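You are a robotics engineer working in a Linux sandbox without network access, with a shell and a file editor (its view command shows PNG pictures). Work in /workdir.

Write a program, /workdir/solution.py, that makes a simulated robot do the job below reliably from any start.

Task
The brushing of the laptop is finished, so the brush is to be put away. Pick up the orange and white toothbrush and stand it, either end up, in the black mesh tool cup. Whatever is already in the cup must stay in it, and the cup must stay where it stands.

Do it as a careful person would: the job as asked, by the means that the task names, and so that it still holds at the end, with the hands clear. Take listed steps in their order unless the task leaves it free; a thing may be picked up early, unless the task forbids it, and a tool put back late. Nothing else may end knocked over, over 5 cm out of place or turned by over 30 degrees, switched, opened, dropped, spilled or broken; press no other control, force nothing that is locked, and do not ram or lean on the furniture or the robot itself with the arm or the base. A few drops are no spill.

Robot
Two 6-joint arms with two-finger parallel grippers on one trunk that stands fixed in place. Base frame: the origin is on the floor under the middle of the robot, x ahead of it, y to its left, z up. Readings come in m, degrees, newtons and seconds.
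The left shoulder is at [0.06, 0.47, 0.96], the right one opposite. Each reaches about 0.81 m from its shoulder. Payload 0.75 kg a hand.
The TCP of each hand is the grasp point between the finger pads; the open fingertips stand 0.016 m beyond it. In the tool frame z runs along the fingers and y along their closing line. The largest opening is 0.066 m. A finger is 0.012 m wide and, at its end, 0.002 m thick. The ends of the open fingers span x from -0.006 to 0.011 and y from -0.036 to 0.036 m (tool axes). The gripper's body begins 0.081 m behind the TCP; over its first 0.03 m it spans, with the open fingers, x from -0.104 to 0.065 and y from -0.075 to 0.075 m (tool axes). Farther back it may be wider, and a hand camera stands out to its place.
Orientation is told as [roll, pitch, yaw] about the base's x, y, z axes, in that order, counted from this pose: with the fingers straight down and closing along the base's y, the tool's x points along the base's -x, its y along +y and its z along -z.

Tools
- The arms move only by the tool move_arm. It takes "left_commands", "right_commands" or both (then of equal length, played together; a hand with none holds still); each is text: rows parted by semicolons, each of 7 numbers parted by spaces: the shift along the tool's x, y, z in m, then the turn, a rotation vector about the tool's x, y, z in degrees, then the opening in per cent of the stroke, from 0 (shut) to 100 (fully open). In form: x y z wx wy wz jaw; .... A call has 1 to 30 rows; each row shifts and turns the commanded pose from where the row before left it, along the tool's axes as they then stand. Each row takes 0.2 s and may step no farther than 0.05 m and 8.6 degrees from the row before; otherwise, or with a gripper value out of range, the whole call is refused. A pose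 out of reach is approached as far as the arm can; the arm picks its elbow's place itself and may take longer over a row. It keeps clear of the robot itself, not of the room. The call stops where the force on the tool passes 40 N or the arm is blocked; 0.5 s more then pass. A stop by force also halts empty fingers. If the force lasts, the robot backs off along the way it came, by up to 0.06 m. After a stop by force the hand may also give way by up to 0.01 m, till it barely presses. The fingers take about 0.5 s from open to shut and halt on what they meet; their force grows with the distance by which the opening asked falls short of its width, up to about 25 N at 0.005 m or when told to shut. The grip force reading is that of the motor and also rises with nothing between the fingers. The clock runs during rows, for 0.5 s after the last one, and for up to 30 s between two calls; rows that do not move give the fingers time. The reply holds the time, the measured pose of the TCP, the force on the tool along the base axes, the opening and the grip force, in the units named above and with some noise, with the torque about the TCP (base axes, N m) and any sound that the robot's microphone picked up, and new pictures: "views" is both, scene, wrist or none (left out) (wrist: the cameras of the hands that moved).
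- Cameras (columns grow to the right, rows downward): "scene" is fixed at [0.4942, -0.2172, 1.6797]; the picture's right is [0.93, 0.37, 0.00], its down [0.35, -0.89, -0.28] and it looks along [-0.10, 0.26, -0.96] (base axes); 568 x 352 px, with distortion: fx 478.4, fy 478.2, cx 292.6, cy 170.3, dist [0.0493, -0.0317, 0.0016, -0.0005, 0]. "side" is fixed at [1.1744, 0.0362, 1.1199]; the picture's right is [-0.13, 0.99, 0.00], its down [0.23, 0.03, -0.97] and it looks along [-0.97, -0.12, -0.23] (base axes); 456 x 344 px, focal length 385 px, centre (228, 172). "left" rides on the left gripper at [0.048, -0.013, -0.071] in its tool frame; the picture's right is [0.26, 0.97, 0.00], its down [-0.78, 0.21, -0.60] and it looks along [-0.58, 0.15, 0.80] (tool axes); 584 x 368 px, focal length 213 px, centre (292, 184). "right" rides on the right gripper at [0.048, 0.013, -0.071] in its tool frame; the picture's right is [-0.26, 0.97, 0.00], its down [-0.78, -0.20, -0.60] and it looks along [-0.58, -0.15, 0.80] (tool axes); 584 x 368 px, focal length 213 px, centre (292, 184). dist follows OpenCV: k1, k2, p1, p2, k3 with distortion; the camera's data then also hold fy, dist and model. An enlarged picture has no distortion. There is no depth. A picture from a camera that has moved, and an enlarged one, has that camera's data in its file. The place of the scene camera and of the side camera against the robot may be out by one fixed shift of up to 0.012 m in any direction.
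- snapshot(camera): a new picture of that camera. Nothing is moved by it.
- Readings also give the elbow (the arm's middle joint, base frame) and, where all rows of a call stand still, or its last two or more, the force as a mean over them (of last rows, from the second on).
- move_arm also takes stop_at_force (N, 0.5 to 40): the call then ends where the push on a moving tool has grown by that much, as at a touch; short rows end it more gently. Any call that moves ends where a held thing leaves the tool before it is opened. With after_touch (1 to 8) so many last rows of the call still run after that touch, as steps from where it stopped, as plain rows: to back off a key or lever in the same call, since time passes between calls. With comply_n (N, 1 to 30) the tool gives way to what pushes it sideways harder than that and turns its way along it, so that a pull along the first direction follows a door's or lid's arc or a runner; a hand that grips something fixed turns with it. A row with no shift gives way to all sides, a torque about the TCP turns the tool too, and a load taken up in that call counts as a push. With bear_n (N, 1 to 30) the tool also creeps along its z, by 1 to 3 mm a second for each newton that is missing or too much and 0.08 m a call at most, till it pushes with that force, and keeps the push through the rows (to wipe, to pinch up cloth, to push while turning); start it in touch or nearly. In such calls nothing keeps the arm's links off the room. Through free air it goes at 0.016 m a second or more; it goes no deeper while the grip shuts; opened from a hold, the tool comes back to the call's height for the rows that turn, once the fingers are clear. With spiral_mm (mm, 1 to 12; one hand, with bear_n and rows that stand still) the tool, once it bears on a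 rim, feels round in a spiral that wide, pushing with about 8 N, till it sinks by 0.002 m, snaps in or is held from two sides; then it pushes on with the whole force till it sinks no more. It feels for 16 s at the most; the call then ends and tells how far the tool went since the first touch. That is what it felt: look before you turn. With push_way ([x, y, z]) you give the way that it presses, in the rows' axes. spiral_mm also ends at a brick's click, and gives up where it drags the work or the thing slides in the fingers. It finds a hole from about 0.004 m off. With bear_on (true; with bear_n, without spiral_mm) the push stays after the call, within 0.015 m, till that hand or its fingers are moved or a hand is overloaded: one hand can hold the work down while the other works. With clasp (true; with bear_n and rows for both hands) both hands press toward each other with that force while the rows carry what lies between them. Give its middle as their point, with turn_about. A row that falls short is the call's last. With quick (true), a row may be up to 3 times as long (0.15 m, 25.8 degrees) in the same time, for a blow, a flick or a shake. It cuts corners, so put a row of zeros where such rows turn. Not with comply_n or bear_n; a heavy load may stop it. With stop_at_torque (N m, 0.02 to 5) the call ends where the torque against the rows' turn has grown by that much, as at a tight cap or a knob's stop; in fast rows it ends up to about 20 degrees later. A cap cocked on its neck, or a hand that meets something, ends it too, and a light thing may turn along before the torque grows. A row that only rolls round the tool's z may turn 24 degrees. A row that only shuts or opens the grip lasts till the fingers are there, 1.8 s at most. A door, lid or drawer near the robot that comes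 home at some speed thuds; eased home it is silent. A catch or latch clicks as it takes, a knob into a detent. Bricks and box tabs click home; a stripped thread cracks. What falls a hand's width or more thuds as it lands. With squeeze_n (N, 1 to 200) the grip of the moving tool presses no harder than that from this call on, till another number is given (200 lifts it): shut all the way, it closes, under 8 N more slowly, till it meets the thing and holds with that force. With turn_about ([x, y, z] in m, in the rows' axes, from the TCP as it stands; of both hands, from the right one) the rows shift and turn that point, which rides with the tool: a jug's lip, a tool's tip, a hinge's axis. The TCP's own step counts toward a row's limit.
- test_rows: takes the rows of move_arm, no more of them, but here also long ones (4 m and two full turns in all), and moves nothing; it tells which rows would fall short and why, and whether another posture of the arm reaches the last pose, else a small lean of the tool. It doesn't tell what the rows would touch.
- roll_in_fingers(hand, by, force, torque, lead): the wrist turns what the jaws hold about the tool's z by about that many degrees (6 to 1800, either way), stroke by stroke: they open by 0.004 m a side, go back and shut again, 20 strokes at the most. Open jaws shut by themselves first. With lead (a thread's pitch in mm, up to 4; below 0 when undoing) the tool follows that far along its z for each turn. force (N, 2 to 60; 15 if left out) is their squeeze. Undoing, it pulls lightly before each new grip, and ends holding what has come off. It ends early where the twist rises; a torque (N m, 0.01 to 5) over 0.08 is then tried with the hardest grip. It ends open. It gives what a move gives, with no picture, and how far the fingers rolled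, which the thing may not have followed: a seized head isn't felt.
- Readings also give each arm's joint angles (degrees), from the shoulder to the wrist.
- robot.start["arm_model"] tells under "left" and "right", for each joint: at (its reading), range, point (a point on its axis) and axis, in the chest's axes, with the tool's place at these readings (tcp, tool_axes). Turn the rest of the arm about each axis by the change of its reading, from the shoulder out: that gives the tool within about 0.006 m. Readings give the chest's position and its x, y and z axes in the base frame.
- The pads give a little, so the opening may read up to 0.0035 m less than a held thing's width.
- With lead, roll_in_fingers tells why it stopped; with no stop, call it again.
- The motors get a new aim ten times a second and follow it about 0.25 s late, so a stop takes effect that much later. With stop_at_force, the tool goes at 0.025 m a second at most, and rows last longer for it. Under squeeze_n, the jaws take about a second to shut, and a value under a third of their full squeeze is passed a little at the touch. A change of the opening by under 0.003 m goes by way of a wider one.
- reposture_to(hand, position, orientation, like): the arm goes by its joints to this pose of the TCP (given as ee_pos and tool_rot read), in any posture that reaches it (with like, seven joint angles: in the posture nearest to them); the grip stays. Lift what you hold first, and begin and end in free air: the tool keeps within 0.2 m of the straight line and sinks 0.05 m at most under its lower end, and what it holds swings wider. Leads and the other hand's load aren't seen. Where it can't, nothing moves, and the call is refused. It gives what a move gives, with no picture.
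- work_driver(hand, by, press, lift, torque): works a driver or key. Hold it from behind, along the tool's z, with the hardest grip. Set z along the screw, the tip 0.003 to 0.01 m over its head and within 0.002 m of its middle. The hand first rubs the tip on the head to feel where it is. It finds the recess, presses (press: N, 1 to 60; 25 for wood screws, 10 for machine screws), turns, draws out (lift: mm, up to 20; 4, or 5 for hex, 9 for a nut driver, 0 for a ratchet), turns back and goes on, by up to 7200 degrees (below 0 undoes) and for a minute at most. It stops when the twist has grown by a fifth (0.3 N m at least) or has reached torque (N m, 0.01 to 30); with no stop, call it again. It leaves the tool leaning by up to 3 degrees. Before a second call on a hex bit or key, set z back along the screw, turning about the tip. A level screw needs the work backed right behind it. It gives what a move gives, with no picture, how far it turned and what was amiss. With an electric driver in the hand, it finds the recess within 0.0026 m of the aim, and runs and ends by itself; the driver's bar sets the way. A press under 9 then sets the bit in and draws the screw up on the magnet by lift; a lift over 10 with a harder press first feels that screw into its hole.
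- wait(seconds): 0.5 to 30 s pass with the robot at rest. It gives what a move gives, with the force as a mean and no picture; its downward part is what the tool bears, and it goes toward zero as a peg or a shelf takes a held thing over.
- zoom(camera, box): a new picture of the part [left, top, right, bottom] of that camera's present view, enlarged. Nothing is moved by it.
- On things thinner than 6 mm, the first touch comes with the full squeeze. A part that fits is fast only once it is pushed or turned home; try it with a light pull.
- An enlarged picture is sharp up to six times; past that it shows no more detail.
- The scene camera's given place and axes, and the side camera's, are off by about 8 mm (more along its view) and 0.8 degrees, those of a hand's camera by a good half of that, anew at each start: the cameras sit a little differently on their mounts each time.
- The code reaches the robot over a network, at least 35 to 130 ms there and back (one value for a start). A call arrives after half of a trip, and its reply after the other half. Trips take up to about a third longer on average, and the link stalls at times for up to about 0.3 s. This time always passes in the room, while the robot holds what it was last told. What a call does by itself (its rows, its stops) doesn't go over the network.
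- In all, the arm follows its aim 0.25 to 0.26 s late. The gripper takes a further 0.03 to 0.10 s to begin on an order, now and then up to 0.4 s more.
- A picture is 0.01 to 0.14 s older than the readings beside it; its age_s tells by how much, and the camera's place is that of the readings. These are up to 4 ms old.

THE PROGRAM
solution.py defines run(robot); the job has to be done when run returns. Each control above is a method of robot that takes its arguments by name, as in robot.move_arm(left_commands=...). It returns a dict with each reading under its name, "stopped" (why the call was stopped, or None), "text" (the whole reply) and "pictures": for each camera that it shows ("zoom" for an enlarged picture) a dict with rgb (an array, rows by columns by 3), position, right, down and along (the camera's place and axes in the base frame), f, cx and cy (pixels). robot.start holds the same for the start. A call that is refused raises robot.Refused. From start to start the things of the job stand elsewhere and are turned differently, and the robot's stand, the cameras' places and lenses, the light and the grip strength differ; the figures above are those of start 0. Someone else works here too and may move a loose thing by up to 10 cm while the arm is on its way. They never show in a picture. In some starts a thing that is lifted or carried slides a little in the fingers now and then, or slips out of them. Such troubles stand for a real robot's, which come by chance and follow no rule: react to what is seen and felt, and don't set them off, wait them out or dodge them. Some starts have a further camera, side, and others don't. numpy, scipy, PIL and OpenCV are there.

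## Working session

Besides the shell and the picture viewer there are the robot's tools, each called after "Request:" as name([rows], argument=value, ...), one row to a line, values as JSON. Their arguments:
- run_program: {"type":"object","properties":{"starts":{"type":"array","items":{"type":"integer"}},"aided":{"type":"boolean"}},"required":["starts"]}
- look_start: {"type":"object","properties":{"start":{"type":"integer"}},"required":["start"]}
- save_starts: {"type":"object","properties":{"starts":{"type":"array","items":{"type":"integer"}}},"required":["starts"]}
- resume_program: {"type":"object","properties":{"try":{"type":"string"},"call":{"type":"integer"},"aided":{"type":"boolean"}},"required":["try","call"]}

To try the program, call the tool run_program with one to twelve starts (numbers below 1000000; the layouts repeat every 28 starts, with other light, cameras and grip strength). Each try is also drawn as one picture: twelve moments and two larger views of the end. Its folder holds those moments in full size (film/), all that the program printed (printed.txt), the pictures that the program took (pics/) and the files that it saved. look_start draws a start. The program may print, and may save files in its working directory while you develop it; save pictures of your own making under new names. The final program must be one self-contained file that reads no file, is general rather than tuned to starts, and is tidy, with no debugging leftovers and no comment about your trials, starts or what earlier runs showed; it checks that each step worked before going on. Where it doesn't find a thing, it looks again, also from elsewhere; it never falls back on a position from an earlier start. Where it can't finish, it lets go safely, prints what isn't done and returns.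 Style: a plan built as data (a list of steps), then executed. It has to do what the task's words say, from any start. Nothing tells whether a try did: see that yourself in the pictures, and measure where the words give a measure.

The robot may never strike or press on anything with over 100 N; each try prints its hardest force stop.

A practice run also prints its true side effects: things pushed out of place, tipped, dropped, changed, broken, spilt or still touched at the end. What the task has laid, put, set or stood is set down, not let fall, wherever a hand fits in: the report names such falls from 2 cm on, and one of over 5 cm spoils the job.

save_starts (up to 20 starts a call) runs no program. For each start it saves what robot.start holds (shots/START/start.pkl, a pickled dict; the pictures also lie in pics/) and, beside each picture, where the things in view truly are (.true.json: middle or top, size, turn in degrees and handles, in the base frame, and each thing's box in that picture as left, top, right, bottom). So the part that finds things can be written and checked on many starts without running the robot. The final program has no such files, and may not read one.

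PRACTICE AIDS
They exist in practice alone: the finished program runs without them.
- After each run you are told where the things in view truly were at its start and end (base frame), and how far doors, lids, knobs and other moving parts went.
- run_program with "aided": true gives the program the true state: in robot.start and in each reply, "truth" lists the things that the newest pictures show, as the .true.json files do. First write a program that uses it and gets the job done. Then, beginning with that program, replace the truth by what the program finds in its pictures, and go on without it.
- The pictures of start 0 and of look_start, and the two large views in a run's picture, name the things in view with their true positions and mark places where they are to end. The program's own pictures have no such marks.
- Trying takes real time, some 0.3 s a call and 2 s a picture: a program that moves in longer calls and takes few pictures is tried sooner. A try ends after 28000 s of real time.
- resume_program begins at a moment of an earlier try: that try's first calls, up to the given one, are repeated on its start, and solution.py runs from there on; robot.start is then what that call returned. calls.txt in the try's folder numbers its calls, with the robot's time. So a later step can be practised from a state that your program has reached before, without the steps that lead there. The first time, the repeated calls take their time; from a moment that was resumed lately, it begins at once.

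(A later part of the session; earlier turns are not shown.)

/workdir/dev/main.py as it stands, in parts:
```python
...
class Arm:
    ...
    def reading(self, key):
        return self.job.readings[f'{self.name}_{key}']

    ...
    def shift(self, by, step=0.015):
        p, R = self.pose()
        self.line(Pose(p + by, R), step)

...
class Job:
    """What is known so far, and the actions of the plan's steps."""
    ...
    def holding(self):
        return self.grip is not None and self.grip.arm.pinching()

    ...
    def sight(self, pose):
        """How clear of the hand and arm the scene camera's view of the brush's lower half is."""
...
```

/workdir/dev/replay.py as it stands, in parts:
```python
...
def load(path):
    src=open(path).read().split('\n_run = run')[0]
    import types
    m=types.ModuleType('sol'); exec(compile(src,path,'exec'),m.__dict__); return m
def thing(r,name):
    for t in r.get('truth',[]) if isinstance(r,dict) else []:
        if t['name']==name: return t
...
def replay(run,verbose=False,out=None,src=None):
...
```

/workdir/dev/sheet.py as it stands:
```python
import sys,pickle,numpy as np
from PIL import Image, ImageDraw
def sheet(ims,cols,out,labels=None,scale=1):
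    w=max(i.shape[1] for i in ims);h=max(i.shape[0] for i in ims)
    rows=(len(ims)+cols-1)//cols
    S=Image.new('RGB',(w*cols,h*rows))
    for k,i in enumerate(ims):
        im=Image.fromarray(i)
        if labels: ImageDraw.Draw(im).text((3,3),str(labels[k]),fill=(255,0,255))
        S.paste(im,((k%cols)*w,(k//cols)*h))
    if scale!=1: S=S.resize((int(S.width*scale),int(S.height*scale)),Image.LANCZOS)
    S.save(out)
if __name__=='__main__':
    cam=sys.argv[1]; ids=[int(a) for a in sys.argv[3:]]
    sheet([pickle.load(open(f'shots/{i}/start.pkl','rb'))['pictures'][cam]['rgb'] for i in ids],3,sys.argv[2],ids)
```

```bash
cd /workdir && sed -n 520,1000p dev/main.py
```

```text
        """Poses from start to end with the joints turning evenly, a row apart."""
        a, b = self.inverse(start), self.inverse(end)
        p, R = self.forward(np.linspace(a, b, 21))
        rows = 20 * max(norm(np.diff(p, axis=0)).max() / 0.025, angle_between(R[:-1], R[1:]).max() / 7)
        return self.forward(np.linspace(a, b, int(rows) + 2))

    def follow(self, path, jaws=None, **options):
        """Move along a path that begins at the measured pose; return the last reply."""
        p, R = path
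        shifts = (np.diff(p, axis=0)[:, None] @ R[:-1])[:, 0]
        turns = Rotation.from_matrix(np.swapaxes(R[:-1], 1, 2) @ R[1:]).as_rotvec(degrees=True)
        table = np.c_[shifts, turns, np.full(len(shifts), self.jaw) if jaws is None else jaws]
        rows = [' '.join(f'{value:.5f}' for value in row) for row in table]
        held = self.pinching()
        for first in range(0, len(rows), 30):
            reply = self.job.call('move_arm', **{f'{self.name}_commands': '; '.join(rows[first:first + 30])}, **options)
            if held and not self.pinching():
                raise Setback('the brush has left the fingers')
            if reply['stopped'] and jaws is None:
                raise Setback(reply['stopped'])
        return reply

    def line(self, goal, step=0.015, **options):
        p, R = self.pose()
        change = Rotation.from_matrix(R.T @ goal.R).as_rotvec(degrees=True)
        t = np.linspace(0, 1, int(max(norm(goal.p - p) / step, norm(change) / 5)) + 2)
        return self.follow(Pose(p + t[:, None] * (goal.p - p), R @ turn(change, t)), **options)

    def shift(self, by, step=0.015):
        p, R = self.pose()
        self.line(Pose(p + by, R), step)

    def settle(self, point, goal, tolerance):
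        """Bring a point of the tool over its goal, against the joints' friction."""
        for _ in range(3):
            miss = level(goal - placed(self.pose(), point[None])[0])
            if norm(miss) < tolerance:
                break
            self.shift(miss)

    def set_jaw(self, jaw):
        """Open or shut the fingers gently, with the tool at rest."""
        jaws = np.r_[np.linspace(self.jaw, jaw, 4)[1:], jaw]
        self.jaw = jaw
        for _ in range(3):
            p, R = self.pose()
            if not self.follow(Pose(np.array([p] * 5), np.array([R] * 5)), jaws)['stopped']:
                return
            jaws[:] = jaw
        raise Setback('the fingers were stopped')

    def creep(self, point, goal, beyond):
        """Lower a point of the tool till it rests on something; return its height over the goal there."""
        stalls, here = 0, placed(self.pose(), point[None])[0]
        while stalls < 8:
            if here[2] < goal[2] - beyond:
                raise Setback('nothing was touched on the way down')
            self.shift(0.4 * level(goal - here) * (stalls == 0) - CREEP_STEP * UP)
            before, here = here, placed(self.pose(), point[None])[0]
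            push = self.reading('ft_force')[2]
            stalls = stalls + 1 if before[2] - here[2] < 0.4 * CREEP_STEP else 0
            if stalls == 0:
                self.drag += 0.4 * (push - self.drag)
            elif stalls >= 2 and push > self.drag + TOUCH_FORCE:
                break
        self.shift(stalls * CREEP_STEP * UP)
        return here[2] - goal[2]

    def calibrate(self, picture):
        error, match = find_mount_error(View(picture, WORK_AREA), self.pose(), self.reading('grip_width'))
        if match > self.mount_match:
            self.mount_error, self.mount_match = error, match

    def look(self, spot):
        picture = self.job.call('snapshot', camera=self.name)['pictures'][self.name]
        if self.mount_match < 0.55:
            self.calibrate(picture)
        return View(picture, spot, self.pose().R @ self.mount_error)


# ---------------------------------------------------------------- the job

class Job:
    """What is known so far, and the actions of the plan's steps."""

    def __init__(self, robot):
        self.robot, self.readings = robot, robot.start
        self.scene = View(robot.start['pictures']['scene'], WORK_AREA)
        self.arms = [Arm(self, name) for name in ('left', 'right')]
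        for arm in self.arms:
            arm.calibrate(robot.start['pictures'][arm.name])
        self.room = Room()
        self.brush = self.brush_in_scene = None     # as the arm reads it, and as the scene camera does
        self.grip = self.picked_at = None
        self.tip = self.posture = self.way = None   # the held brush's tip (tool frame), its turn and lean
        self.stirred = self.done = False            # stirred: the cup's contents may have shifted

    def call(self, tool, **arguments):
        reply = getattr(self.robot, tool)(**arguments)
        if 'left_ee_pos' in reply:
            self.readings = reply
        return reply

    def holding(self):
        return self.grip is not None and self.grip.arm.pinching()

    # Looking.

    def overview(self):
        return View(self.call('snapshot', camera='scene')['pictures']['scene'], WORK_AREA)

    def close_up(self, spot, radius):
        size = np.array(self.scene.picture['rgb'].shape[1::-1])
        half = np.minimum(radius * self.scene.scale(spot), size / 2 - 1)
        middle = np.clip(self.scene.pixels(spot), half, size - half)
        box = [int(edge) for edge in (*(middle - half), *(middle + half))]
        return View(self.call('zoom', camera='scene', box=box)['pictures']['zoom'], spot)

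    def other_views(self):
        """Enlarged parts of the scene, views from each hand in turn, then the whole scene again."""
        for spot in WORK_AREA + grid([-0.05, 0.15], [0, -0.2, 0.2], [0]):
            yield self.close_up(spot, 0.17)
        for arm in self.arms:
            outward = heading(30 * arm.side)
            R = turn(np.cross(outward, UP), 25) @ turn(UP, 30 * arm.side) @ FINGERS_DOWN
            self.travel(arm, Pose(np.array([0.43, -0.14 * arm.side, 1.02]), R))
            view = arm.look(WORK_AREA)
            self.park(arm, 0.42)
            yield view
        yield self.overview()

    def spot_cup(self, view):
        cup, match = find_cup(view, WORK_AREA, WORK_RADIUS)
        if match > 0.3:
            view = self.close_up(cup + 0.07 * UP, 0.11)
            cup, match = find_cup(view, cup, 0.045)
        if match > 0.5:
            self.room.cup, self.room.sticks, self.stirred = cup, find_contents(view, cup), False
        return match > 0.5

    def spot_brush(self, view):
        brush, match = find_lying_brush(view, WORK_AREA, WORK_RADIUS)
        if match < 0.1:
            return False
        middle = level(brush) + TABLE * UP
        seen, seen_match = find_lying_brush(self.close_up(middle, 0.15), middle, 0.15)
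        self.brush_in_scene = seen if seen_match > 0.35 else None
        self.brush = brush if self.brush_in_scene is None else seen - np.r_[self.room.shift, 0]
        return max(match, seen_match) > 0.35

    def brush_stands(self):
        spot = self.room.cup + 0.07 * UP
        view = self.close_up(spot, 0.16).ignore(self.room.sticks)
        standing = match_standing_brush(view, self.room.cup)
        return standing > 0.3 and find_lying_brush(view, spot, 0.2)[1] < max(standing, 0.6)

    def cup_in_place(self, view=None):
        view = view or self.close_up(self.room.cup + 0.05 * UP, 0.13)
        cup, match = find_cup(view, self.room.cup, 0.05)
        return match > 0.4 and norm(cup - self.room.cup) < 0.008

    # Going from place to place.

    def travel(self, arm, goal):
        """Swing to a pose, rising at the start and the end as far as keeps the hand and brush clear."""
        body = hand_points(arm.jaw, arm.side)
        if arm.pinching():
            body = np.r_[body, np.linspace(PINCH - 0.05 * unit(self.tip - PINCH), self.tip, 12)]
        start, routes = arm.pose(), []
        for early, late in grid([0, 0.05, 0.1, 0.15, 0.2, 0.25], [0, 0.05, 0.1]):
            stops = [start] + [Pose(p + rise * UP, R) for (p, R), rise in ((start, early), (goal, late)) if rise]
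            arcs = [arm.arc(a, b) for a, b in zip(stops, stops[1:] + [goal])]
            path = Pose(*[np.concatenate([arcs[0][k][:1]] + [arc[k][1:] for arc in arcs]) for k in (0, 1)])
            points = placed(path, body)
            gaps = np.minimum(self.room.gap(points), points[..., 2] - TABLE).min(-1)
            routes.append(((np.maximum(0.04 - gaps, 0) ** 2).sum() + 0.002 * (early + late), path))
        arm.follow(min(routes, key=lambda route: route[0])[1])

    def park(self, arm, out=0.33):
        goal = Pose(np.array([0.28, -out * arm.side, 1.08]), FINGERS_DOWN)
        p, R = arm.pose()
        if p[2] < TABLE + 0.2:
            arm.shift(-0.09 * R[:, 2] + 0.025 * UP, 0.01)
        if norm(p - goal.p) > 0.04:
            self.travel(arm, goal)

    def lay_back(self):
        arm, (p, R) = self.grip.arm, self.picked_at
        self.lift()
        self.travel(arm, Pose(p + 0.07 * UP, R))
        arm.line(Pose(p + 0.02 * UP, R), 0.008)
        arm.creep(np.zeros(3), p, 0.02)
        arm.set_jaw(self.grip.jaw)

    # Choosing poses.

    def grip_poses(self, station, head_down, slant, roll, jaw):
        """Poses that pinch the lying brush at a station, with the lower fingertip on the table."""
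        line = lying(self.brush)
        along = unit(level(line[station + 2] - line[station - 2]) + level(line[-1] - line[0]) * 0.1)
        along = along if head_down else -along
        down = turn(along, roll) @ -UP
        slant = np.radians(slant)[..., None]
        R = frame(along * np.sin(slant) + down * np.cos(slant), down)
        p = line[station] - R @ PINCH
        lowest = placed(Pose(p, R), hand_points(jaw, 1)[:4])[..., 2].min(-1)
        return Pose(p + (TABLE - lowest)[..., None] * UP, R)

    def choose_grip(self):
        slant, roll = grid(np.arange(30, 56, 5), span(40, 5)).T
        options = []
        for arm in self.arms:
            for head_down in (True, False):
                for from_end in (0.03, 0.04, 0.045, 0.055, 0.065)[not head_down:]:
                    at = from_end if head_down else BRUSH_LENGTH - from_end
                    station = int(np.abs(STATIONS - at).argmin())
                    for jaw in (55, 40):
                        poses = self.grip_poses(station, head_down, slant, roll, jaw)
                        stages = [stand_off(poses, back) for back in (0, 0.02) + LOOKS_AT_BRUSH]
                        points = [placed(stage, hand_points(jaw, arm.side)) for stage in stages]
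                        margin = np.min([arm.ease(stage) for stage in stages]
                                        + [self.room.gap(part).min(-1) for part in points]
                                        + [points[0][:, 16:, 2].min(-1) - TABLE], axis=0)
                        merit = (np.minimum(margin, 0.015) + 0.1 * np.minimum(margin, 0.03) + 0.0003 * jaw
                                 - 0.000016 * roll ** 2 - 0.0001 * abs(slant - 45) - 0.15 * abs(from_end - GRIP_FROM_END)
                                 - 0.15 * max(from_end - GRIP_FROM_END, 0))
                        best = np.argmax(merit - (margin < 0))
                        options.append((margin[best] > -0.002, merit[best],
                                        Grip(arm, station, head_down, slant[best], roll[best], jaw)))
        possible, _, self.grip = max(options, key=lambda option: option[:2])
        if not possible:
            raise Setback('no hand can get at the brush')

    def hanging(self, axes, spins):
        """Turns of the tool that hang the brush along these upward axes, spun about them."""
        in_tool = frame(unit(PINCH - self.tip), np.array([0.0, 0.0, 1.0]))
        return frame(axes, heading(spins)) @ in_tool.T

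    def mouth(self, height):
        """The place for the brush's tip on its way into the cup."""
        return self.room.in_cup(ENTRY_OFFSET * self.way, height)

    def tip_place(self):
        return placed(self.grip.arm.pose(), self.tip[None])[0]

    def tip_miss(self):
        return level(self.mouth(0) - self.tip_place())

    def tip_at(self, place, R):
        return Pose(place - R @ self.tip, R)

    def margin(self, pose):
        """The least of the room that the hand, the hanging brush and the joints have at a pose."""
        arm = self.grip.arm
        shaft = placed(pose, np.linspace(self.tip, PINCH, 15))
        return np.minimum.reduce([arm.ease(pose), self.room.gap(placed(pose, hand_points(15, arm.side))).min(-1),
                                  self.room.gap_to_wall(shaft).min(-1), self.room.gap_to_contents(shaft).min(-1)])

    def sight(self, pose):
        """How clear of the hand and arm the scene camera's view of the brush's lower half is."""
        arm, eye = self.grip.arm, self.scene.eye - self.room.shift
        hand, links = placed(pose, hand_points(15, arm.side)), arm.links(pose)
        gaps = []
        for part in (self.tip, 0.7 * self.tip + 0.3 * PINCH):
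            spot = placed(pose, part[None])
            gaps += [segment_distance(hand, spot, eye).min(-1) - 0.014,
                     segment_distance(links, spot, eye).min(-1) - 0.05]
        return np.min(gaps, axis=0)

    def choose_posture(self):
        """Choose the tool's turn for entering the cup; return a place from which the tip can be seen."""
        self.way = self.room.free_way()
        final = unit(UP + np.tan(np.radians(LEAN)) * self.way)
        x, y, spins = grid(span(0.36, 0.12), span(0.36, 0.12), np.arange(0, 360, 10)).T
        axes = unit(final + np.c_[x, y, 0 * x])
        R = self.hanging(axes, spins)
        entry = [self.tip_at(self.mouth(h), R) for h in (HOVER, OVER_RIM, UNDER_RIM)]
        margin = np.min([self.margin(pose) for pose in entry], axis=0)
        merit = np.minimum(margin, 0.012) * 3 + 0.1 * margin - 0.04 * norm(axes - final) - (margin < 0.002)
        near = np.argsort(-merit)[:200]
        R, merit, options = R[near], merit[near], []
        for aside in grid(span(0.12, 0.06), span(0.12, 0.06), [0]):
            place = self.mouth(HOVER) + aside
            pose = self.tip_at(place, R)
            total = (merit + np.minimum(self.sight(pose), 0.021) - 0.015 * aside.any() - 0.03 * norm(aside)
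                     - (self.margin(pose) < 0.002))
            options.append((total.max(), R[total.argmax()], place))
        total, self.posture, place = max(options, key=lambda option: option[0])
        if total < -0.5:
            raise Setback('the brush cannot be turned upright in this grip')
        return place

    def resting_posture(self):
        """The turn of the tool, near its present one, in which the brush leans toward the free side."""
        lean, spins = grid([LEAN - 6, LEAN, LEAN + 4], np.arange(0, 360, 5)).T
        R = self.hanging(unit(UP + np.tan(np.radians(lean))[:, None] * self.way), spins)
        margin = np.min([self.margin(self.tip_at(place, R))
                         for place in (self.mouth(UNDER_RIM), self.room.in_cup(0, 0.01))], axis=0)
        merit = np.minimum(margin, 0.015) - 0.0002 * angle_between(R, self.posture) - 0.0008 * abs(lean - LEAN)
        return R[merit.argmax()]

    def sight_tip(self):
        """Correct the tip's place in the hand from the scene camera; tell whether it was seen."""
        pose = self.grip.arm.pose()
        pinch, tip = placed(pose, np.array([PINCH, self.tip])) + self.room.shift
        view = self.close_up((tip + pinch + self.room.cup + CUP_HEIGHT * UP) / 3, 0.14).ignore(self.room.sticks)
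        if not self.cup_in_place(view):
            raise Setback('the cup is no longer where it was')
        if self.sight(pose) < -0.005:
            return False
        seen_pinch, seen_tip, match = find_held_brush(view, pinch, tip, self.grip.head_down)
        if match < 0.35:
            return False
        self.room.shift = self.room.shift + seen_pinch - pinch
        self.tip = PINCH + pose.R.T @ (seen_tip - seen_pinch)
        return self.sight(pose) > 0

    def bring_tip(self, place):
        self.grip.arm.line(self.tip_at(place, self.posture), 0.008)
        self.grip.arm.settle(self.tip, place, 0.004)

    # The steps.

    def clear_view(self):
        if self.holding():
            self.lay_back()
        for arm in self.arms:
            self.park(arm)

    def survey(self):
        view = self.overview()
        if not (self.spot_cup(view) or any(map(self.spot_cup, self.other_views()))):
            raise Setback('the cup is not to be seen')
        if self.picked_at is not None and self.brush_stands():
            self.done = True
            return
        if not (self.spot_brush(view) or any(map(self.spot_brush, self.other_views()))):
            raise Setback('the brush is not to be seen')
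        self.room.map_clutter(view, self.brush + np.r_[self.room.shift, 0])

    def approach(self):
        self.choose_grip()
        self.grip.arm.jaw = self.grip.jaw
        self.travel(self.grip.arm, stand_off(self.grip_poses(*self.grip[1:]), LOOKS_AT_BRUSH[0]))

    def centre(self):
        arm = self.grip.arm
        for number, back in enumerate(LOOKS_AT_BRUSH):
            goal = self.grip_poses(*self.grip[1:])
            if number:
                arm.line(stand_off(goal, back), 0.01)
            self.brush, match = track_lying_brush(arm.look(goal.p), self.brush, arm.pose().p, 0.02 if number else 0.04)
            if match < 0.35:
                raise Setback('the brush is no longer where it was')
            if self.brush_in_scene is not None:
                self.room.shift = (lying(self.brush_in_scene) - lying(self.brush))[self.grip.station]
            if number == 0 and not self.cup_in_place():
                raise Setback('the cup is no longer where it was')
            if norm(self.room.shift) > 0.045:
                self.room.shift = np.zeros(3)
                raise Setback('the brush has been moved')

    def pinch(self):
        arm, (p, R) = self.grip.arm, self.grip_poses(*self.grip[1:])
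        arm.line(Pose(p + 0.022 * UP, R), 0.008)
        arm.settle(PINCH, p + R @ PINCH, 0.003)
        if arm.creep(PINCH, p + R @ PINCH, 0.025) > 0.015:
            raise Setback('the fingers met something above the table')
        if abs(self.grip.roll) > 5:
            arm.set_jaw(28)
            arm.creep(PINCH, p + R @ PINCH, 0.03)
        arm.shift(-0.003 * R[:, 2])
        arm.set_jaw(0)
        if not arm.pinching():
            raise Setback('the fingers have shut on nothing')
        self.picked_at, line = arm.pose(), lying(self.brush)
        held = line[norm(level(line - placed(self.picked_at, PINCH[None]))).argmin()]
        rest = line[-1 if self.grip.head_down else 0] - held
        self.tip = PINCH + self.picked_at.R.T @ (rest + 0.005 * unit(rest))

    def lift(self):
        """Raise the brush straight up, till it is over the cup and its contents."""
        self.grip.arm.shift(max(TABLE + HOVER + 0.02 - self.tip_place()[2], 0) * UP, 0.012)

    def watch_cup(self):
        """See that the cup is as it was; else draw the hand aside and find it anew."""
        if not self.stirred and self.cup_in_place():
            return
        arm, (p, R) = self.grip.arm, self.grip.arm.pose()
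        for aside in (0.16, 0.26):
            self.travel(arm, Pose(np.array([p[0], self.room.cup[1] - aside * arm.side, p[2]]), R))
            if self.spot_cup(self.overview()):
                return
        raise Setback('the cup is not to be seen')

    def carry(self):
        for _ in range(4):
            place, expected = self.choose_posture(), self.tip
            self.travel(self.grip.arm, self.tip_at(place, self.posture))
            if (self.sight_tip() and norm(self.tip - expected) < 0.025
                    and self.margin(self.tip_at(self.mouth(OVER_RIM), self.posture)) > 0.004):
                return
        raise Setback('the tip of the brush is not to be seen')

    def aim(self):
        self.grip.arm.shift(self.tip_miss())
        for _ in range(3):
            self.bring_tip(self.mouth(OVER_RIM))
            if not self.sight_tip() or norm(self.tip_miss()) < 0.007:
                break
        if norm(self.tip_miss()) > 0.015:
            raise Setback('the tip is not over the free part of the cup')

    def enter(self):
        self.posture, self.stirred = self.resting_posture(), True
        self.bring_tip(self.mouth(UNDER_RIM))
        self.sight_tip()
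        if norm(self.tip_miss()) > 0.02:
            raise Setback('the tip has not gone into the free part of the cup')

    def set_down(self):
        foot = self.room.in_cup(0, 0.003)
        self.bring_tip(foot + 0.03 * UP)
        if self.grip.arm.creep(self.tip, foot, 0.035) > 0.035:
            raise Setback('the brush has caught on something above the floor of the cup')

    def release(self):
        self.grip.arm.set_jaw(50)
        self.grip.arm.shift(0.035 * UP, 0.008)
        self.park(self.grip.arm)

    def confirm(self):
        self.done = self.brush_stands()
        if not self.done:
            raise Setback('the brush is not seen to stand in the cup')


# Each step checks its own outcome. If that fails with the brush still in hand, the plan goes on
# from the step named last; otherwise it begins anew.
PLAN = [
    Step('clear the view', Job.clear_view, 'clear the view'),
    Step('find the cup and the brush', Job.survey, 'clear the view'),
    Step('reach for the brush', Job.approach, 'clear the view'),
    Step('centre the fingers on it', Job.centre, 'clear the view'),
    Step('pinch it', Job.pinch, 'clear the view'),
    Step('lift it', Job.lift, 'clear the view'),
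    Step('see where the cup is', Job.watch_cup, 'lift it'),
    Step('turn the brush upright', Job.carry, 'lift it'),
    Step('aim its tip', Job.aim, 'lift it'),
    Step('guide the tip into the cup', Job.enter, 'lift it'),
    Step('set it on the floor of the cup', Job.set_down, 'lift it'),
    Step('let go and draw back', Job.release, 'clear the view'),
    Step('see that it stands', Job.confirm, 'clear the view'),
]


def run(robot):
    job, names = Job(robot), [step.name for step in PLAN]
    index, setbacks = 0, []
    while not job.done and len(setbacks) < MOST_SETBACKS:
        step = PLAN[index]
        try:
            step.action(job)
            index += 1
        except (Setback, robot.Refused) as trouble:
            print(f'Could not {step.name}: {trouble}.')
            setbacks.append(step.name)
            regrip = not job.holding() or setbacks.count(step.name) % 3 == 0
            index = 0 if regrip else names.index(step.retry)
    if job.done:
        print('The toothbrush stands in the cup.')
        return
    try:
        job.clear_view()
    except (Setback, robot.Refused) as trouble:
        print(f'Could not put the brush down and draw back: {trouble}.')
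    print('Not done: the toothbrush was not seen to stand in the cup.')
```

View /tmp/a.png

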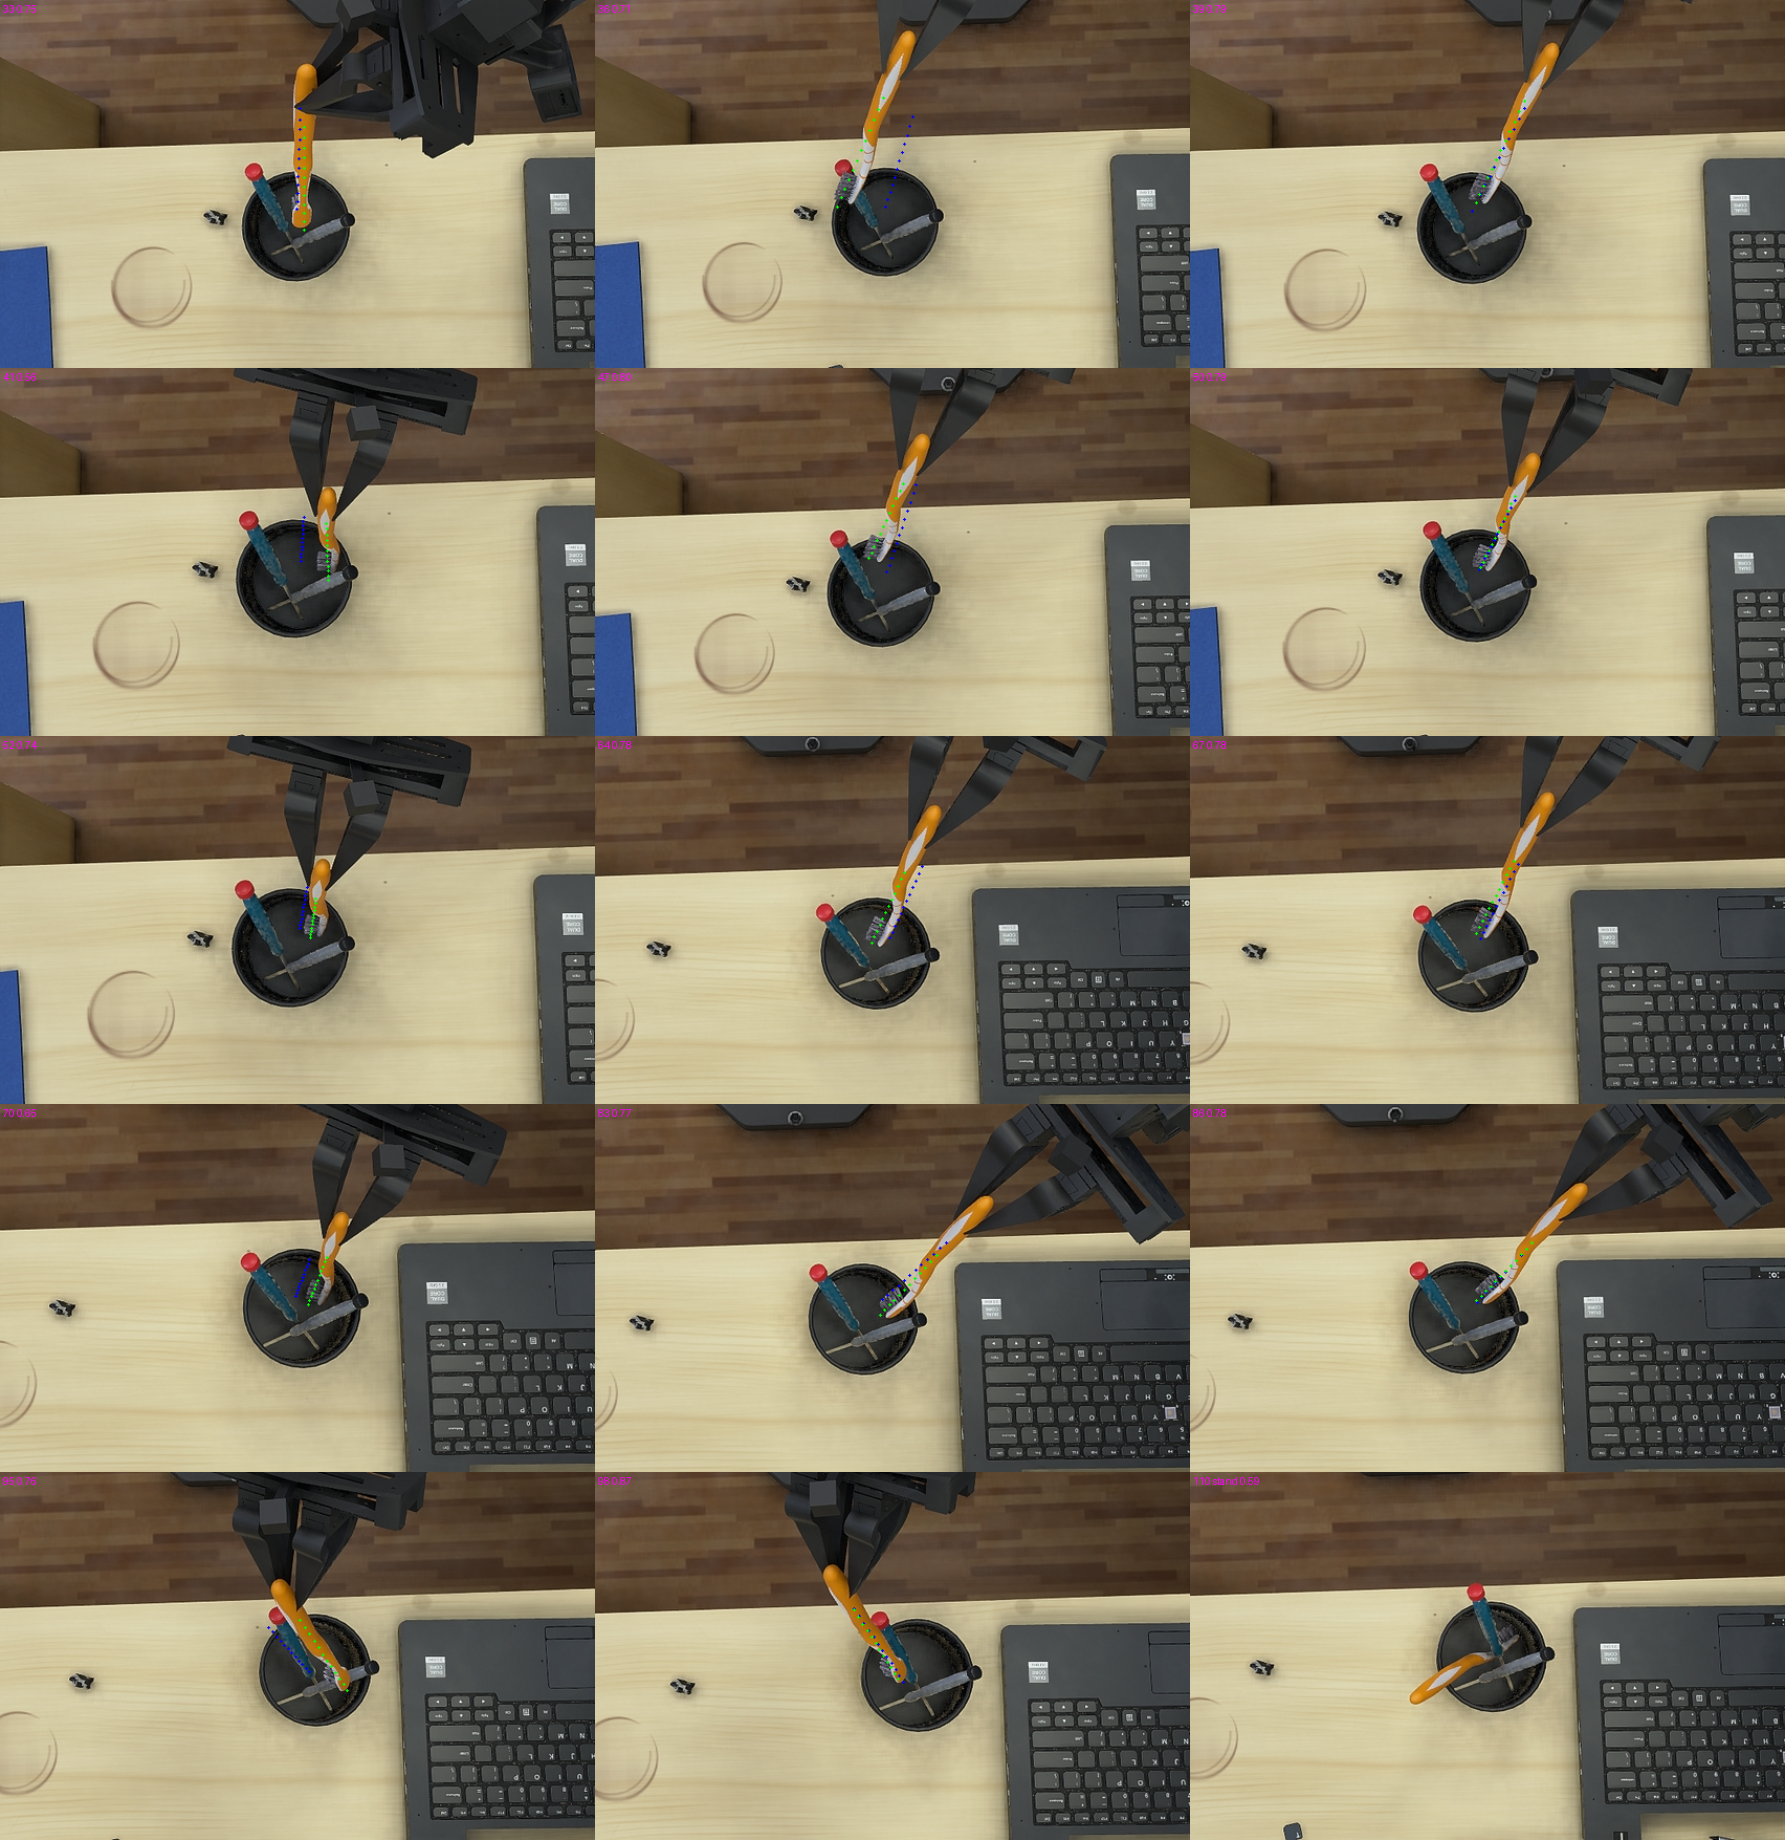

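View /workdir/runs/009_start36/film.png

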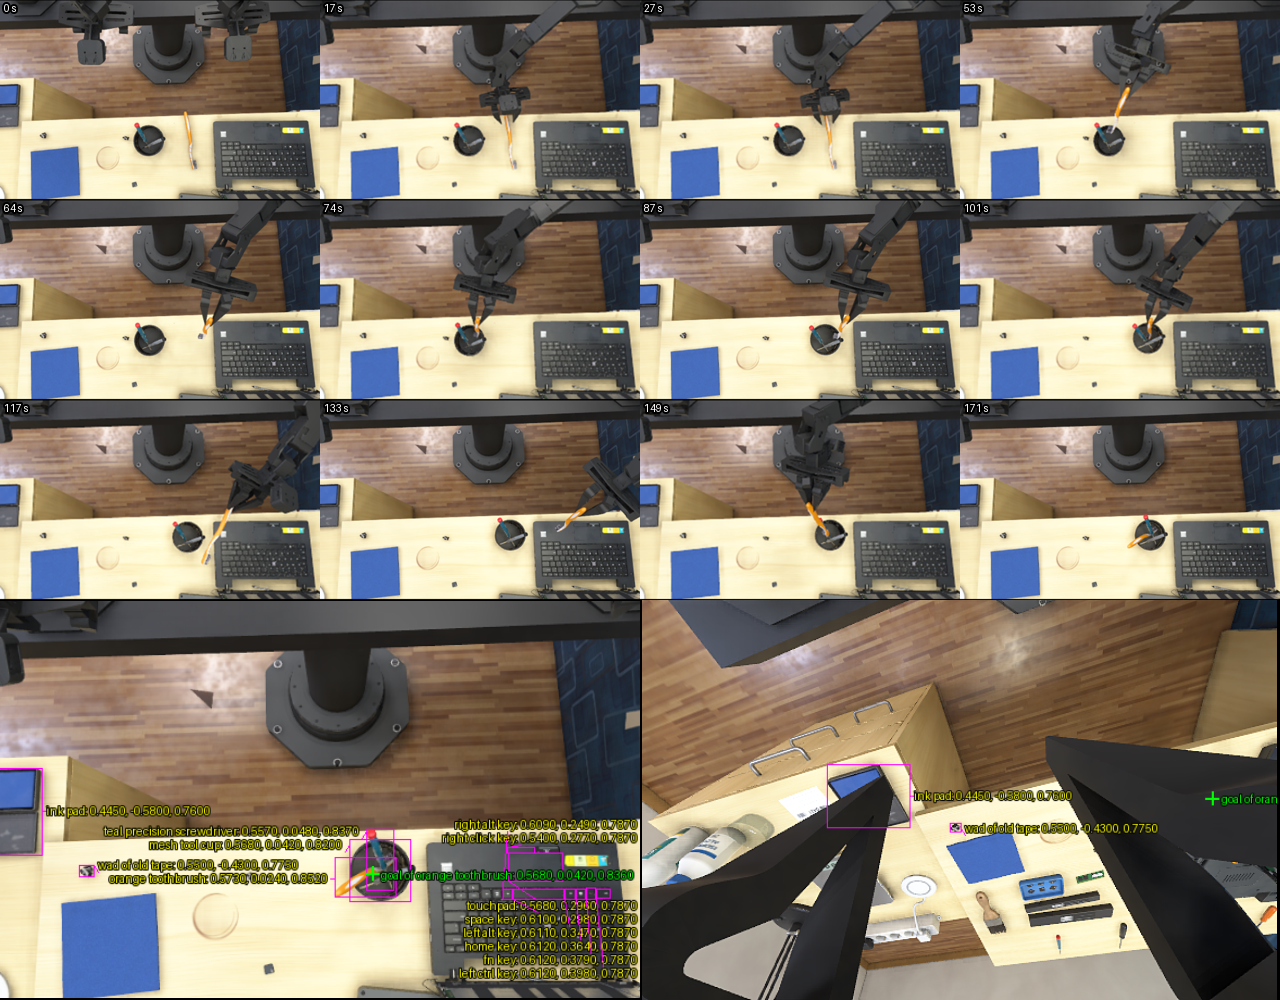

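```bash
cd /workdir && cat dev/replay.py && cat dev/hook.py && cat dev/calls.py && ls runs
```

```text
"""python3 dev/replay.py RUN [-v] [-p out.png] : replay a logged run with its own solution.py"""
import sys,pickle,numpy as np,cv2,importlib.util,os
sys.path.insert(0,'/workdir/dev')
from sheet import sheet
np.set_printoptions(precision=3,suppress=True,linewidth=200)
def load(path):
    src=open(path).read().split('\n_run = run')[0]
    import types
    m=types.ModuleType('sol'); exec(compile(src,path,'exec'),m.__dict__); return m
def thing(r,name):
    for t in r.get('truth',[]) if isinstance(r,dict) else []:
        if t['name']==name: return t
def ends(t):
    """true handle end and head end of the brush (approx)"""
    return t
def replay(run,verbose=False,out=None,src=None):
    start,log=pickle.load(open(run+'/log.pkl','rb'))
    M=load(src or run+'/solution.py')
    st={'i':0,'step':''}; ims=[];labs=[]
    class Refused(Exception): pass
    class End(BaseException): pass
    class R:
        def __getattr__(self,name):
            def f(**kw):
                if st['i']>=len(log): raise End
                n,k,r=log[st['i']]; st['i']+=1
                if n!=name: print('DIVERGED',st['i'],n,name); raise End
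                if isinstance(r,str): print(st['i'],'REFUSED',r); raise Refused(r)
                st['last']=r
                if name=='move_arm':
                    a='left' if 'left_commands' in k else 'right'
                    b=thing(r,'orange toothbrush'); c=thing(r,'mesh tool cup')
                    if verbose or r['stopped']:
                        print(f"{st['i']:3d} {st['step'][:9]:9s} {a[0]} n={k[a+'_commands'].count(';')+1:2d}",np.array(r[a+'_ee_pos'])*1000//1,'F',np.round(r[a+'_ft_force']).astype(int),'w',r[a+'_grip_width'],
                          'B',b and (b['centre'],b['yaw'],b['tilt'],b['foot_top_z'][0]),'C',c and (c['centre'][:2],c['tilt']),r['stopped'] or '',[ (x,r[x]) for x in r if 'sound' in x or 'heard' in x] or '')
                return r
            return f
    robot=R(); R.start=start; R.Refused=Refused
    def draw(view,lines,col):
        im=view.picture['rgb'].copy()
        for line,c in zip(lines,col):
            for u in view.pixels(line): cv2.circle(im,(int(round(u[0])),int(round(u[1]))),1,c,-1)
        return im
    fh=M.find_held_brush
    def find_held(view,pinch,tip,hd,*a,**k):
        sp,stp,m=fh(view,pinch,tip,hd,*a,**k)[:3]
        print(f"   [{st['i']}] held match {m:.2f} dpinch",(sp-pinch)*1000//1,'dtip',(stp-tip)*1000//1,'tip',stp)
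        ims.append(draw(view,[np.linspace(pinch,tip,12),np.linspace(sp,stp,12)],[(0,0,255),(0,255,0)]));labs.append(f"{st['i']} {m:.2f}")
        return sp,stp,m
    M.find_held_brush=find_held
    tl=M.track_lying_brush
    def track(view,brush,pivot,radius):
        b,m=tl(view,brush,pivot,radius)
        print(f"   [{st['i']}] wrist match {m:.2f}",b,'d',(b-brush)[:2]*1000//1)
        if os.environ.get('WRIST'): ims.append(draw(view,[M.lying(brush),M.lying(b)],[(0,0,255),(0,255,0)]));labs.append(f"{st['i']} {m:.2f}")
        return b,m
    M.track_lying_brush=track
    ms=M.match_standing_brush
    def standing(view,cup):
        m=ms(view,cup); print(f"   [{st['i']}] standing {m:.2f}"); ims.append(view.picture['rgb']);labs.append(f"{st['i']} stand {m:.2f}"); return m
    M.match_standing_brush=standing
    def wrap(s):
        def act(job):
            st['step']=s.name; st['job']=job
            r=s.action(job)
            if 'reach' in s.name: print('   grip',job.grip.arm.name,job.grip[1:])
            if 'upright' in s.name: print('   way',job.way,'axis',M.unit(job.posture@(M.PINCH-job.tip)),'toolz',job.posture[:,2],'shift',job.room.shift)
            return r
        return s._replace(action=act)
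    M.PLAN=[wrap(s) for s in M.PLAN]
    try: M.run(robot)
    except End: pass
    if out and ims:
        ims=[cv2.resize(i,(int(i.shape[1]*368/i.shape[0]),368)) for i in ims]
        sheet(ims,4 if ims[0].shape[1]<400 else 3,out,labs)
    return M,st
if __name__=='__main__':
    a=sys.argv[1:]
    out=a[a.index('-p')+1] if '-p' in a else None
    src=a[a.index('-s')+1] if '-s' in a else None
    replay(a[0],'-v' in a,out,src)


_run = run
def run(robot):
    import pickle
    log = []
    class Spy:
        start = robot.start
        Refused = robot.Refused
        def __getattr__(self, name):
            def f(**kw):
                try: r = getattr(robot, name)(**kw)
                except robot.Refused as e:
                    log.append((name, kw, str(e))); raise
                log.append((name, kw, r)); return r
            return f
    try: _run(Spy())
    finally: pickle.dump((robot.start, log), open('log.pkl', 'wb'))
"""collect the inputs of the perception functions of logged runs"""
import sys; sys.path.insert(0,'/workdir/dev')
import replay,io,contextlib,pickle,os,numpy as np
def collect(run,names=('find_held_brush','track_lying_brush','match_standing_brush')):
    cache=run+'/calls.pkl'
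    if os.path.exists(cache): return pickle.load(open(cache,'rb'))
    calls=[]; old=replay.load
    def ld(p):
        M=old(p)
        for n in names:
            def mk(f,n):
                def g(v,*a):
                    r=f(v,*a)
                    calls.append((n,dict(picture=v.picture,spot=getattr(v,'spot',None),shift=v.eye-np.array(v.picture['position']),sticks=getattr(v,'_sticks',[])),a,r)); return r
                return g
            setattr(M,n,mk(getattr(M,n),n))
        ig=M.View.ignore
        def ignore(self,sticks): self._sticks=sticks; return ig(self,sticks)
        M.View.ignore=ignore
        return M
    replay.load=ld
    with contextlib.redirect_stdout(io.StringIO()): replay.replay(run)
    replay.load=old
    pickle.dump(calls,open(cache,'wb'))
    return calls
def view(N,d):
    return N.View(d['picture'],d['spot'],d['shift']).ignore(d['sticks'])
if __name__=='__main__':
    for r in sys.argv[1:]: print(r,len(collect(r)))
003_start0
004_start0
005_start0
005_start1
006_start10
006_start11
006_start12
006_start13
006_start2
006_start3
006_start4
006_start5
006_start6
006_start7
006_start8
006_start9
007_start12
007_start2
008_start10
008_start2
008_start4
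008_start5
008_start8
008_start9
009_start32
009_start33
009_start36
009_start43
009_start55
009_start62
009_start67
009_start73
```

```bash
cd /workdir && python3 - <<'E'
import pickle
L=pickle.load(open('runs/009_start36/log.pkl','rb'))
print(type(L),len(L))
e=L[38]
print(type(e), [type(x) for x in e] if isinstance(e,(list,tuple)) else e.keys())
for x in (e if isinstance(e,(list,tuple)) else e.values()):
    if isinstance(x,dict) and 'truth' in x:
        for t in x['truth']:
            if 'brush' in str(t.get('name')) or 'cup' in str(t.get('name')) or 'driver' in str(t.get('name')): print(t)
        print({k:v for k,v in x.items() if k not in('truth','pictures','text')})
E
```

```text
<class 'tuple'> 2Traceback (most recent call last):
  File "<stdin>", line 4, in <module>
IndexError: tuple index out of range
```

```bash
cd /workdir && python3 - <<'E'
import pickle
s,L=pickle.load(open('runs/009_start36/log.pkl','rb'))
for i in (28,29,37,38,39):
    n,k,x=L[i]
    print(n)
    for t in x.get('truth',[]):
        if 'toothbrush' in str(t.get('name')) or 'cup' in str(t.get('name')) or 'teal' in str(t.get('name')): print('  ',t)
print({k:v for k,v in L[37][2].items() if k not in('truth','pictures','text')})
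E
cat dev/station.py
```

```text
move_arm
   {'name': 'orange toothbrush', 'centre': [0.582, 0.044, 0.777], 'size': [0.19, 0.015, 0.019], 'yaw': 8.0, 'tilt': 81, 'foot_top_z': [0.768, 0.787]}
   {'name': 'mesh tool cup', 'centre': [0.58, -0.08, 0.82], 'size': [0.088, 0.088, 0.101], 'yaw': -90.0, 'tilt': 0, 'foot_top_z': [0.77, 0.871]}
move_arm
   {'name': 'orange toothbrush', 'centre': [0.585, 0.053, 0.925], 'size': [0.19, 0.015, 0.019], 'yaw': 10.0, 'tilt': 84, 'foot_top_z': [0.916, 0.934]}
   {'name': 'mesh tool cup', 'centre': [0.58, -0.08, 0.82], 'size': [0.088, 0.088, 0.101], 'yaw': -90.0, 'tilt': 0, 'foot_top_z': [0.77, 0.871]}
   {'name': 'teal precision screwdriver', 'centre': [0.574, -0.096, 0.84], 'size': [0.014, 0.014, 0.156], 'yaw': -98.0, 'tilt': 33, 'foot_top_z': [0.769, 0.91]}
move_arm
   {'name': 'orange toothbrush', 'centre': [0.514, -0.041, 0.979], 'size': [0.19, 0.015, 0.019], 'yaw': -36.0, 'tilt': 104, 'foot_top_z': [0.895, 1.063]}
   {'name': 'mesh tool cup', 'centre': [0.58, -0.08, 0.82], 'size': [0.088, 0.088, 0.101], 'yaw': -90.0, 'tilt': 0, 'foot_top_z': [0.77, 0.871]}
   {'name': 'teal precision screwdriver', 'centre': [0.574, -0.096, 0.84], 'size': [0.014, 0.014, 0.156], 'yaw': -98.0, 'tilt': 33, 'foot_top_z': [0.769, 0.91]}
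zoom
   {'name': 'orange toothbrush', 'centre': [0.514, -0.041, 0.978], 'size': [0.19, 0.015, 0.019], 'yaw': -36.0, 'tilt': 104, 'foot_top_z': [0.895, 1.062]}
   {'name': 'mesh tool cup', 'centre': [0.58, -0.08, 0.82], 'size': [0.088, 0.088, 0.101], 'yaw': -90.0, 'tilt': 0, 'foot_top_z': [0.77, 0.871]}
   {'name': 'teal precision screwdriver', 'centre': [0.574, -0.096, 0.84], 'size': [0.014, 0.014, 0.156], 'yaw': -98.0, 'tilt': 33, 'foot_top_z': [0.769, 0.91]}
move_arm
   {'name': 'orange toothbrush', 'centre': [0.55, -0.049, 0.921], 'size': [0.19, 0.015, 0.019], 'yaw': -16.0, 'tilt': 92, 'foot_top_z': [0.826, 1.015]}
   {'name': 'mesh tool cup', 'centre': [0.58, -0.078, 0.821], 'size': [0.088, 0.088, 0.101], 'yaw': -89.0, 'tilt': 0, 'foot_top_z': [0.77, 0.871]}
   {'name': 'teal precision screwdriver', 'centre': [0.574, -0.094, 0.839], 'size': [0.014, 0.014, 0.156], 'yaw': -99.0, 'tilt': 33, 'foot_top_z': [0.769, 0.91]}
{'stopped': None, 'clock': 54.1, 'left_ee_pos': [0.4913, 0.0012, 1.0273], 'left_tool_rot': [36.8, 70.3, -162.8], 'left_ft_force': [2.1, -5.9, 3.6], 'left_torque': [0.03, -0.02, 0.34], 'left_grip_width': 0.0105, 'left_finger_force': 28.5, 'left_joint angles': [57.8, 28.3, 0.0, 84.2, -94.7, 35.1, -60.9], 'left_elbow': [0.1619, 0.306, 1.1963], 'right_ee_pos': [0.2803, -0.3293, 1.0809], 'right_tool_rot': [0.1, 0.3, 0.0], 'right_ft_force': [2.7, 1.2, 0.0], 'right_torque': [0.01, -0.01, -0.04], 'right_grip_width': 0.0662, 'right_finger_force': 0.1, 'right_joint angles': [32.4, -18.2, 0.0, 105.0, 0.2, 93.5, 32.4], 'right_elbow': [0.0266, -0.4909, 1.264], "left joints allow a turn about the tool's z of": [110.0, -230.0], 'chest position': [0.0001, -0.0001, 0.96], 'chest axes': [[1.0, 0.0, 0.0], [0.0, 1.0, 0.0], [0.0, 0.0, 1.0]]}
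import sys; sys.path.insert(0,'/workdir/dev')
import replay,io,contextlib,numpy as np,pickle
for run in sys.argv[1:]:
    old=replay.load; rec={}
    def ld(p):
        M=old(p)
        cr=M.Arm.creep
        def creep(self,*a):
            h=cr(self,*a); rec.setdefault('creep',[]).append(round(h*1000)); return h
        M.Arm.creep=creep
        li=M.Job.lift
        def lift(j): rec['tip']=np.linalg.norm(j.tip-M.PINCH); rec['grip']=j.grip; rec['brush']=j.brush; rec['scene']=j.brush_in_scene; li(j)
        sg=M.Job.sight_tip
        def sight(j):
            b=replay.thing(j.readings,'orange toothbrush'); pose=j.grip.arm.pose(); pin=M.placed(pose,M.PINCH[None])[0]
            r=sg(j); ax=pose.R@M.unit(M.PINCH-j.tip)
            if b: rec.setdefault('true',[]).append((round(1000*(0.095+(pin[2]-b['centre'][2])/ax[2])),round(1000*np.linalg.norm(j.tip-M.PINCH))))
            return r
        M.Job.sight_tip=sight
        M.PLAN=[s._replace(action=lift) if s.name=='lift it' else s for s in M.PLAN]
        return M
    replay.load=ld
    with contextlib.redirect_stdout(io.StringIO()): replay.replay(run)
    replay.load=old
    g=rec['grip']; t=replay.thing(pickle.load(open(run+'/log.pkl','rb'))[0],'orange toothbrush')
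    print(run[5:],g.arm.name[0],*g[1:],'lower believed %.0f'%(rec['tip']*1000),'by height/believed',rec['true'],'creeps',rec['creep'],'wrist-true',((rec['brush'][:2]-t['centre'][:2])*1000).round(),'scene-true',((rec['scene'][:2]-t['centre'][:2])*1000).round())
```

```bash
cd /workdir && cat > dev/held.py <<'E'
"""collect (pose, picture, truth) at each sight of the held brush; cached"""
import sys; sys.path.insert(0,'/workdir/dev')
import replay,io,contextlib,numpy as np,pickle,os
def collect(run):
    cache=run+'/held.pkl'
    if os.path.exists(cache): return pickle.load(open(cache,'rb'))
    old=replay.load; rec={'looks':[]}
    def ld(p):
        M=old(p)
        li=M.Job.lift
        def lift(j):
            if 'tip' not in rec: rec.update(tip=j.tip.copy(),shift=j.room.shift.copy(),hd=j.grip.head_down,arm=j.grip.arm.name)
            li(j)
        cu=M.Job.close_up
        def close_up(j,spot,radius):
            v=cu(j,spot,radius)
            if 'tip' in rec and j.holding() and radius==0.14:
                pose=j.grip.arm.pose()
                rec['looks'].append(dict(picture=v.picture,spot=spot,p=pose.p,R=pose.R,sticks=j.room.sticks,cup=j.room.cup,sight=float(j.sight(pose)),
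                    true=replay.thing(j.readings,'orange toothbrush'),truecup=replay.thing(j.readings,'mesh tool cup'),joints=j.grip.arm.reading('joint angles'),F=j.grip.arm.reading('ft_force')))
            return v
        M.Job.close_up=close_up
        M.PLAN=[s._replace(action=lift) if s.name=='lift it' else s for s in M.PLAN]
        return M
    replay.load=ld
    with contextlib.redirect_stdout(io.StringIO()): replay.replay(run)
    replay.load=old
    pickle.dump(rec,open(cache,'wb')); return rec
if __name__=='__main__':
    from multiprocessing import Pool
    with Pool(8) as P:
        for r,x in zip(sys.argv[1:],P.map(collect,sys.argv[1:])): print(r,len(x['looks']))
E
nproc; time python3 dev/held.py runs/007_* runs/008_* runs/009_*
```

```text
2
runs/007_start12 3
runs/007_start2 7
runs/008_start10 3
runs/008_start2 4
runs/008_start4 3
runs/008_start5 0
runs/008_start8 3
runs/008_start9 3
runs/009_start32 3
runs/009_start33 3
runs/009_start36 16
runs/009_start43 4
runs/009_start55 4
runs/009_start62 3
runs/009_start67 3
runs/009_start73 3
real	1m44.464s
user	2m51.153s
sys	0m8.133s
```

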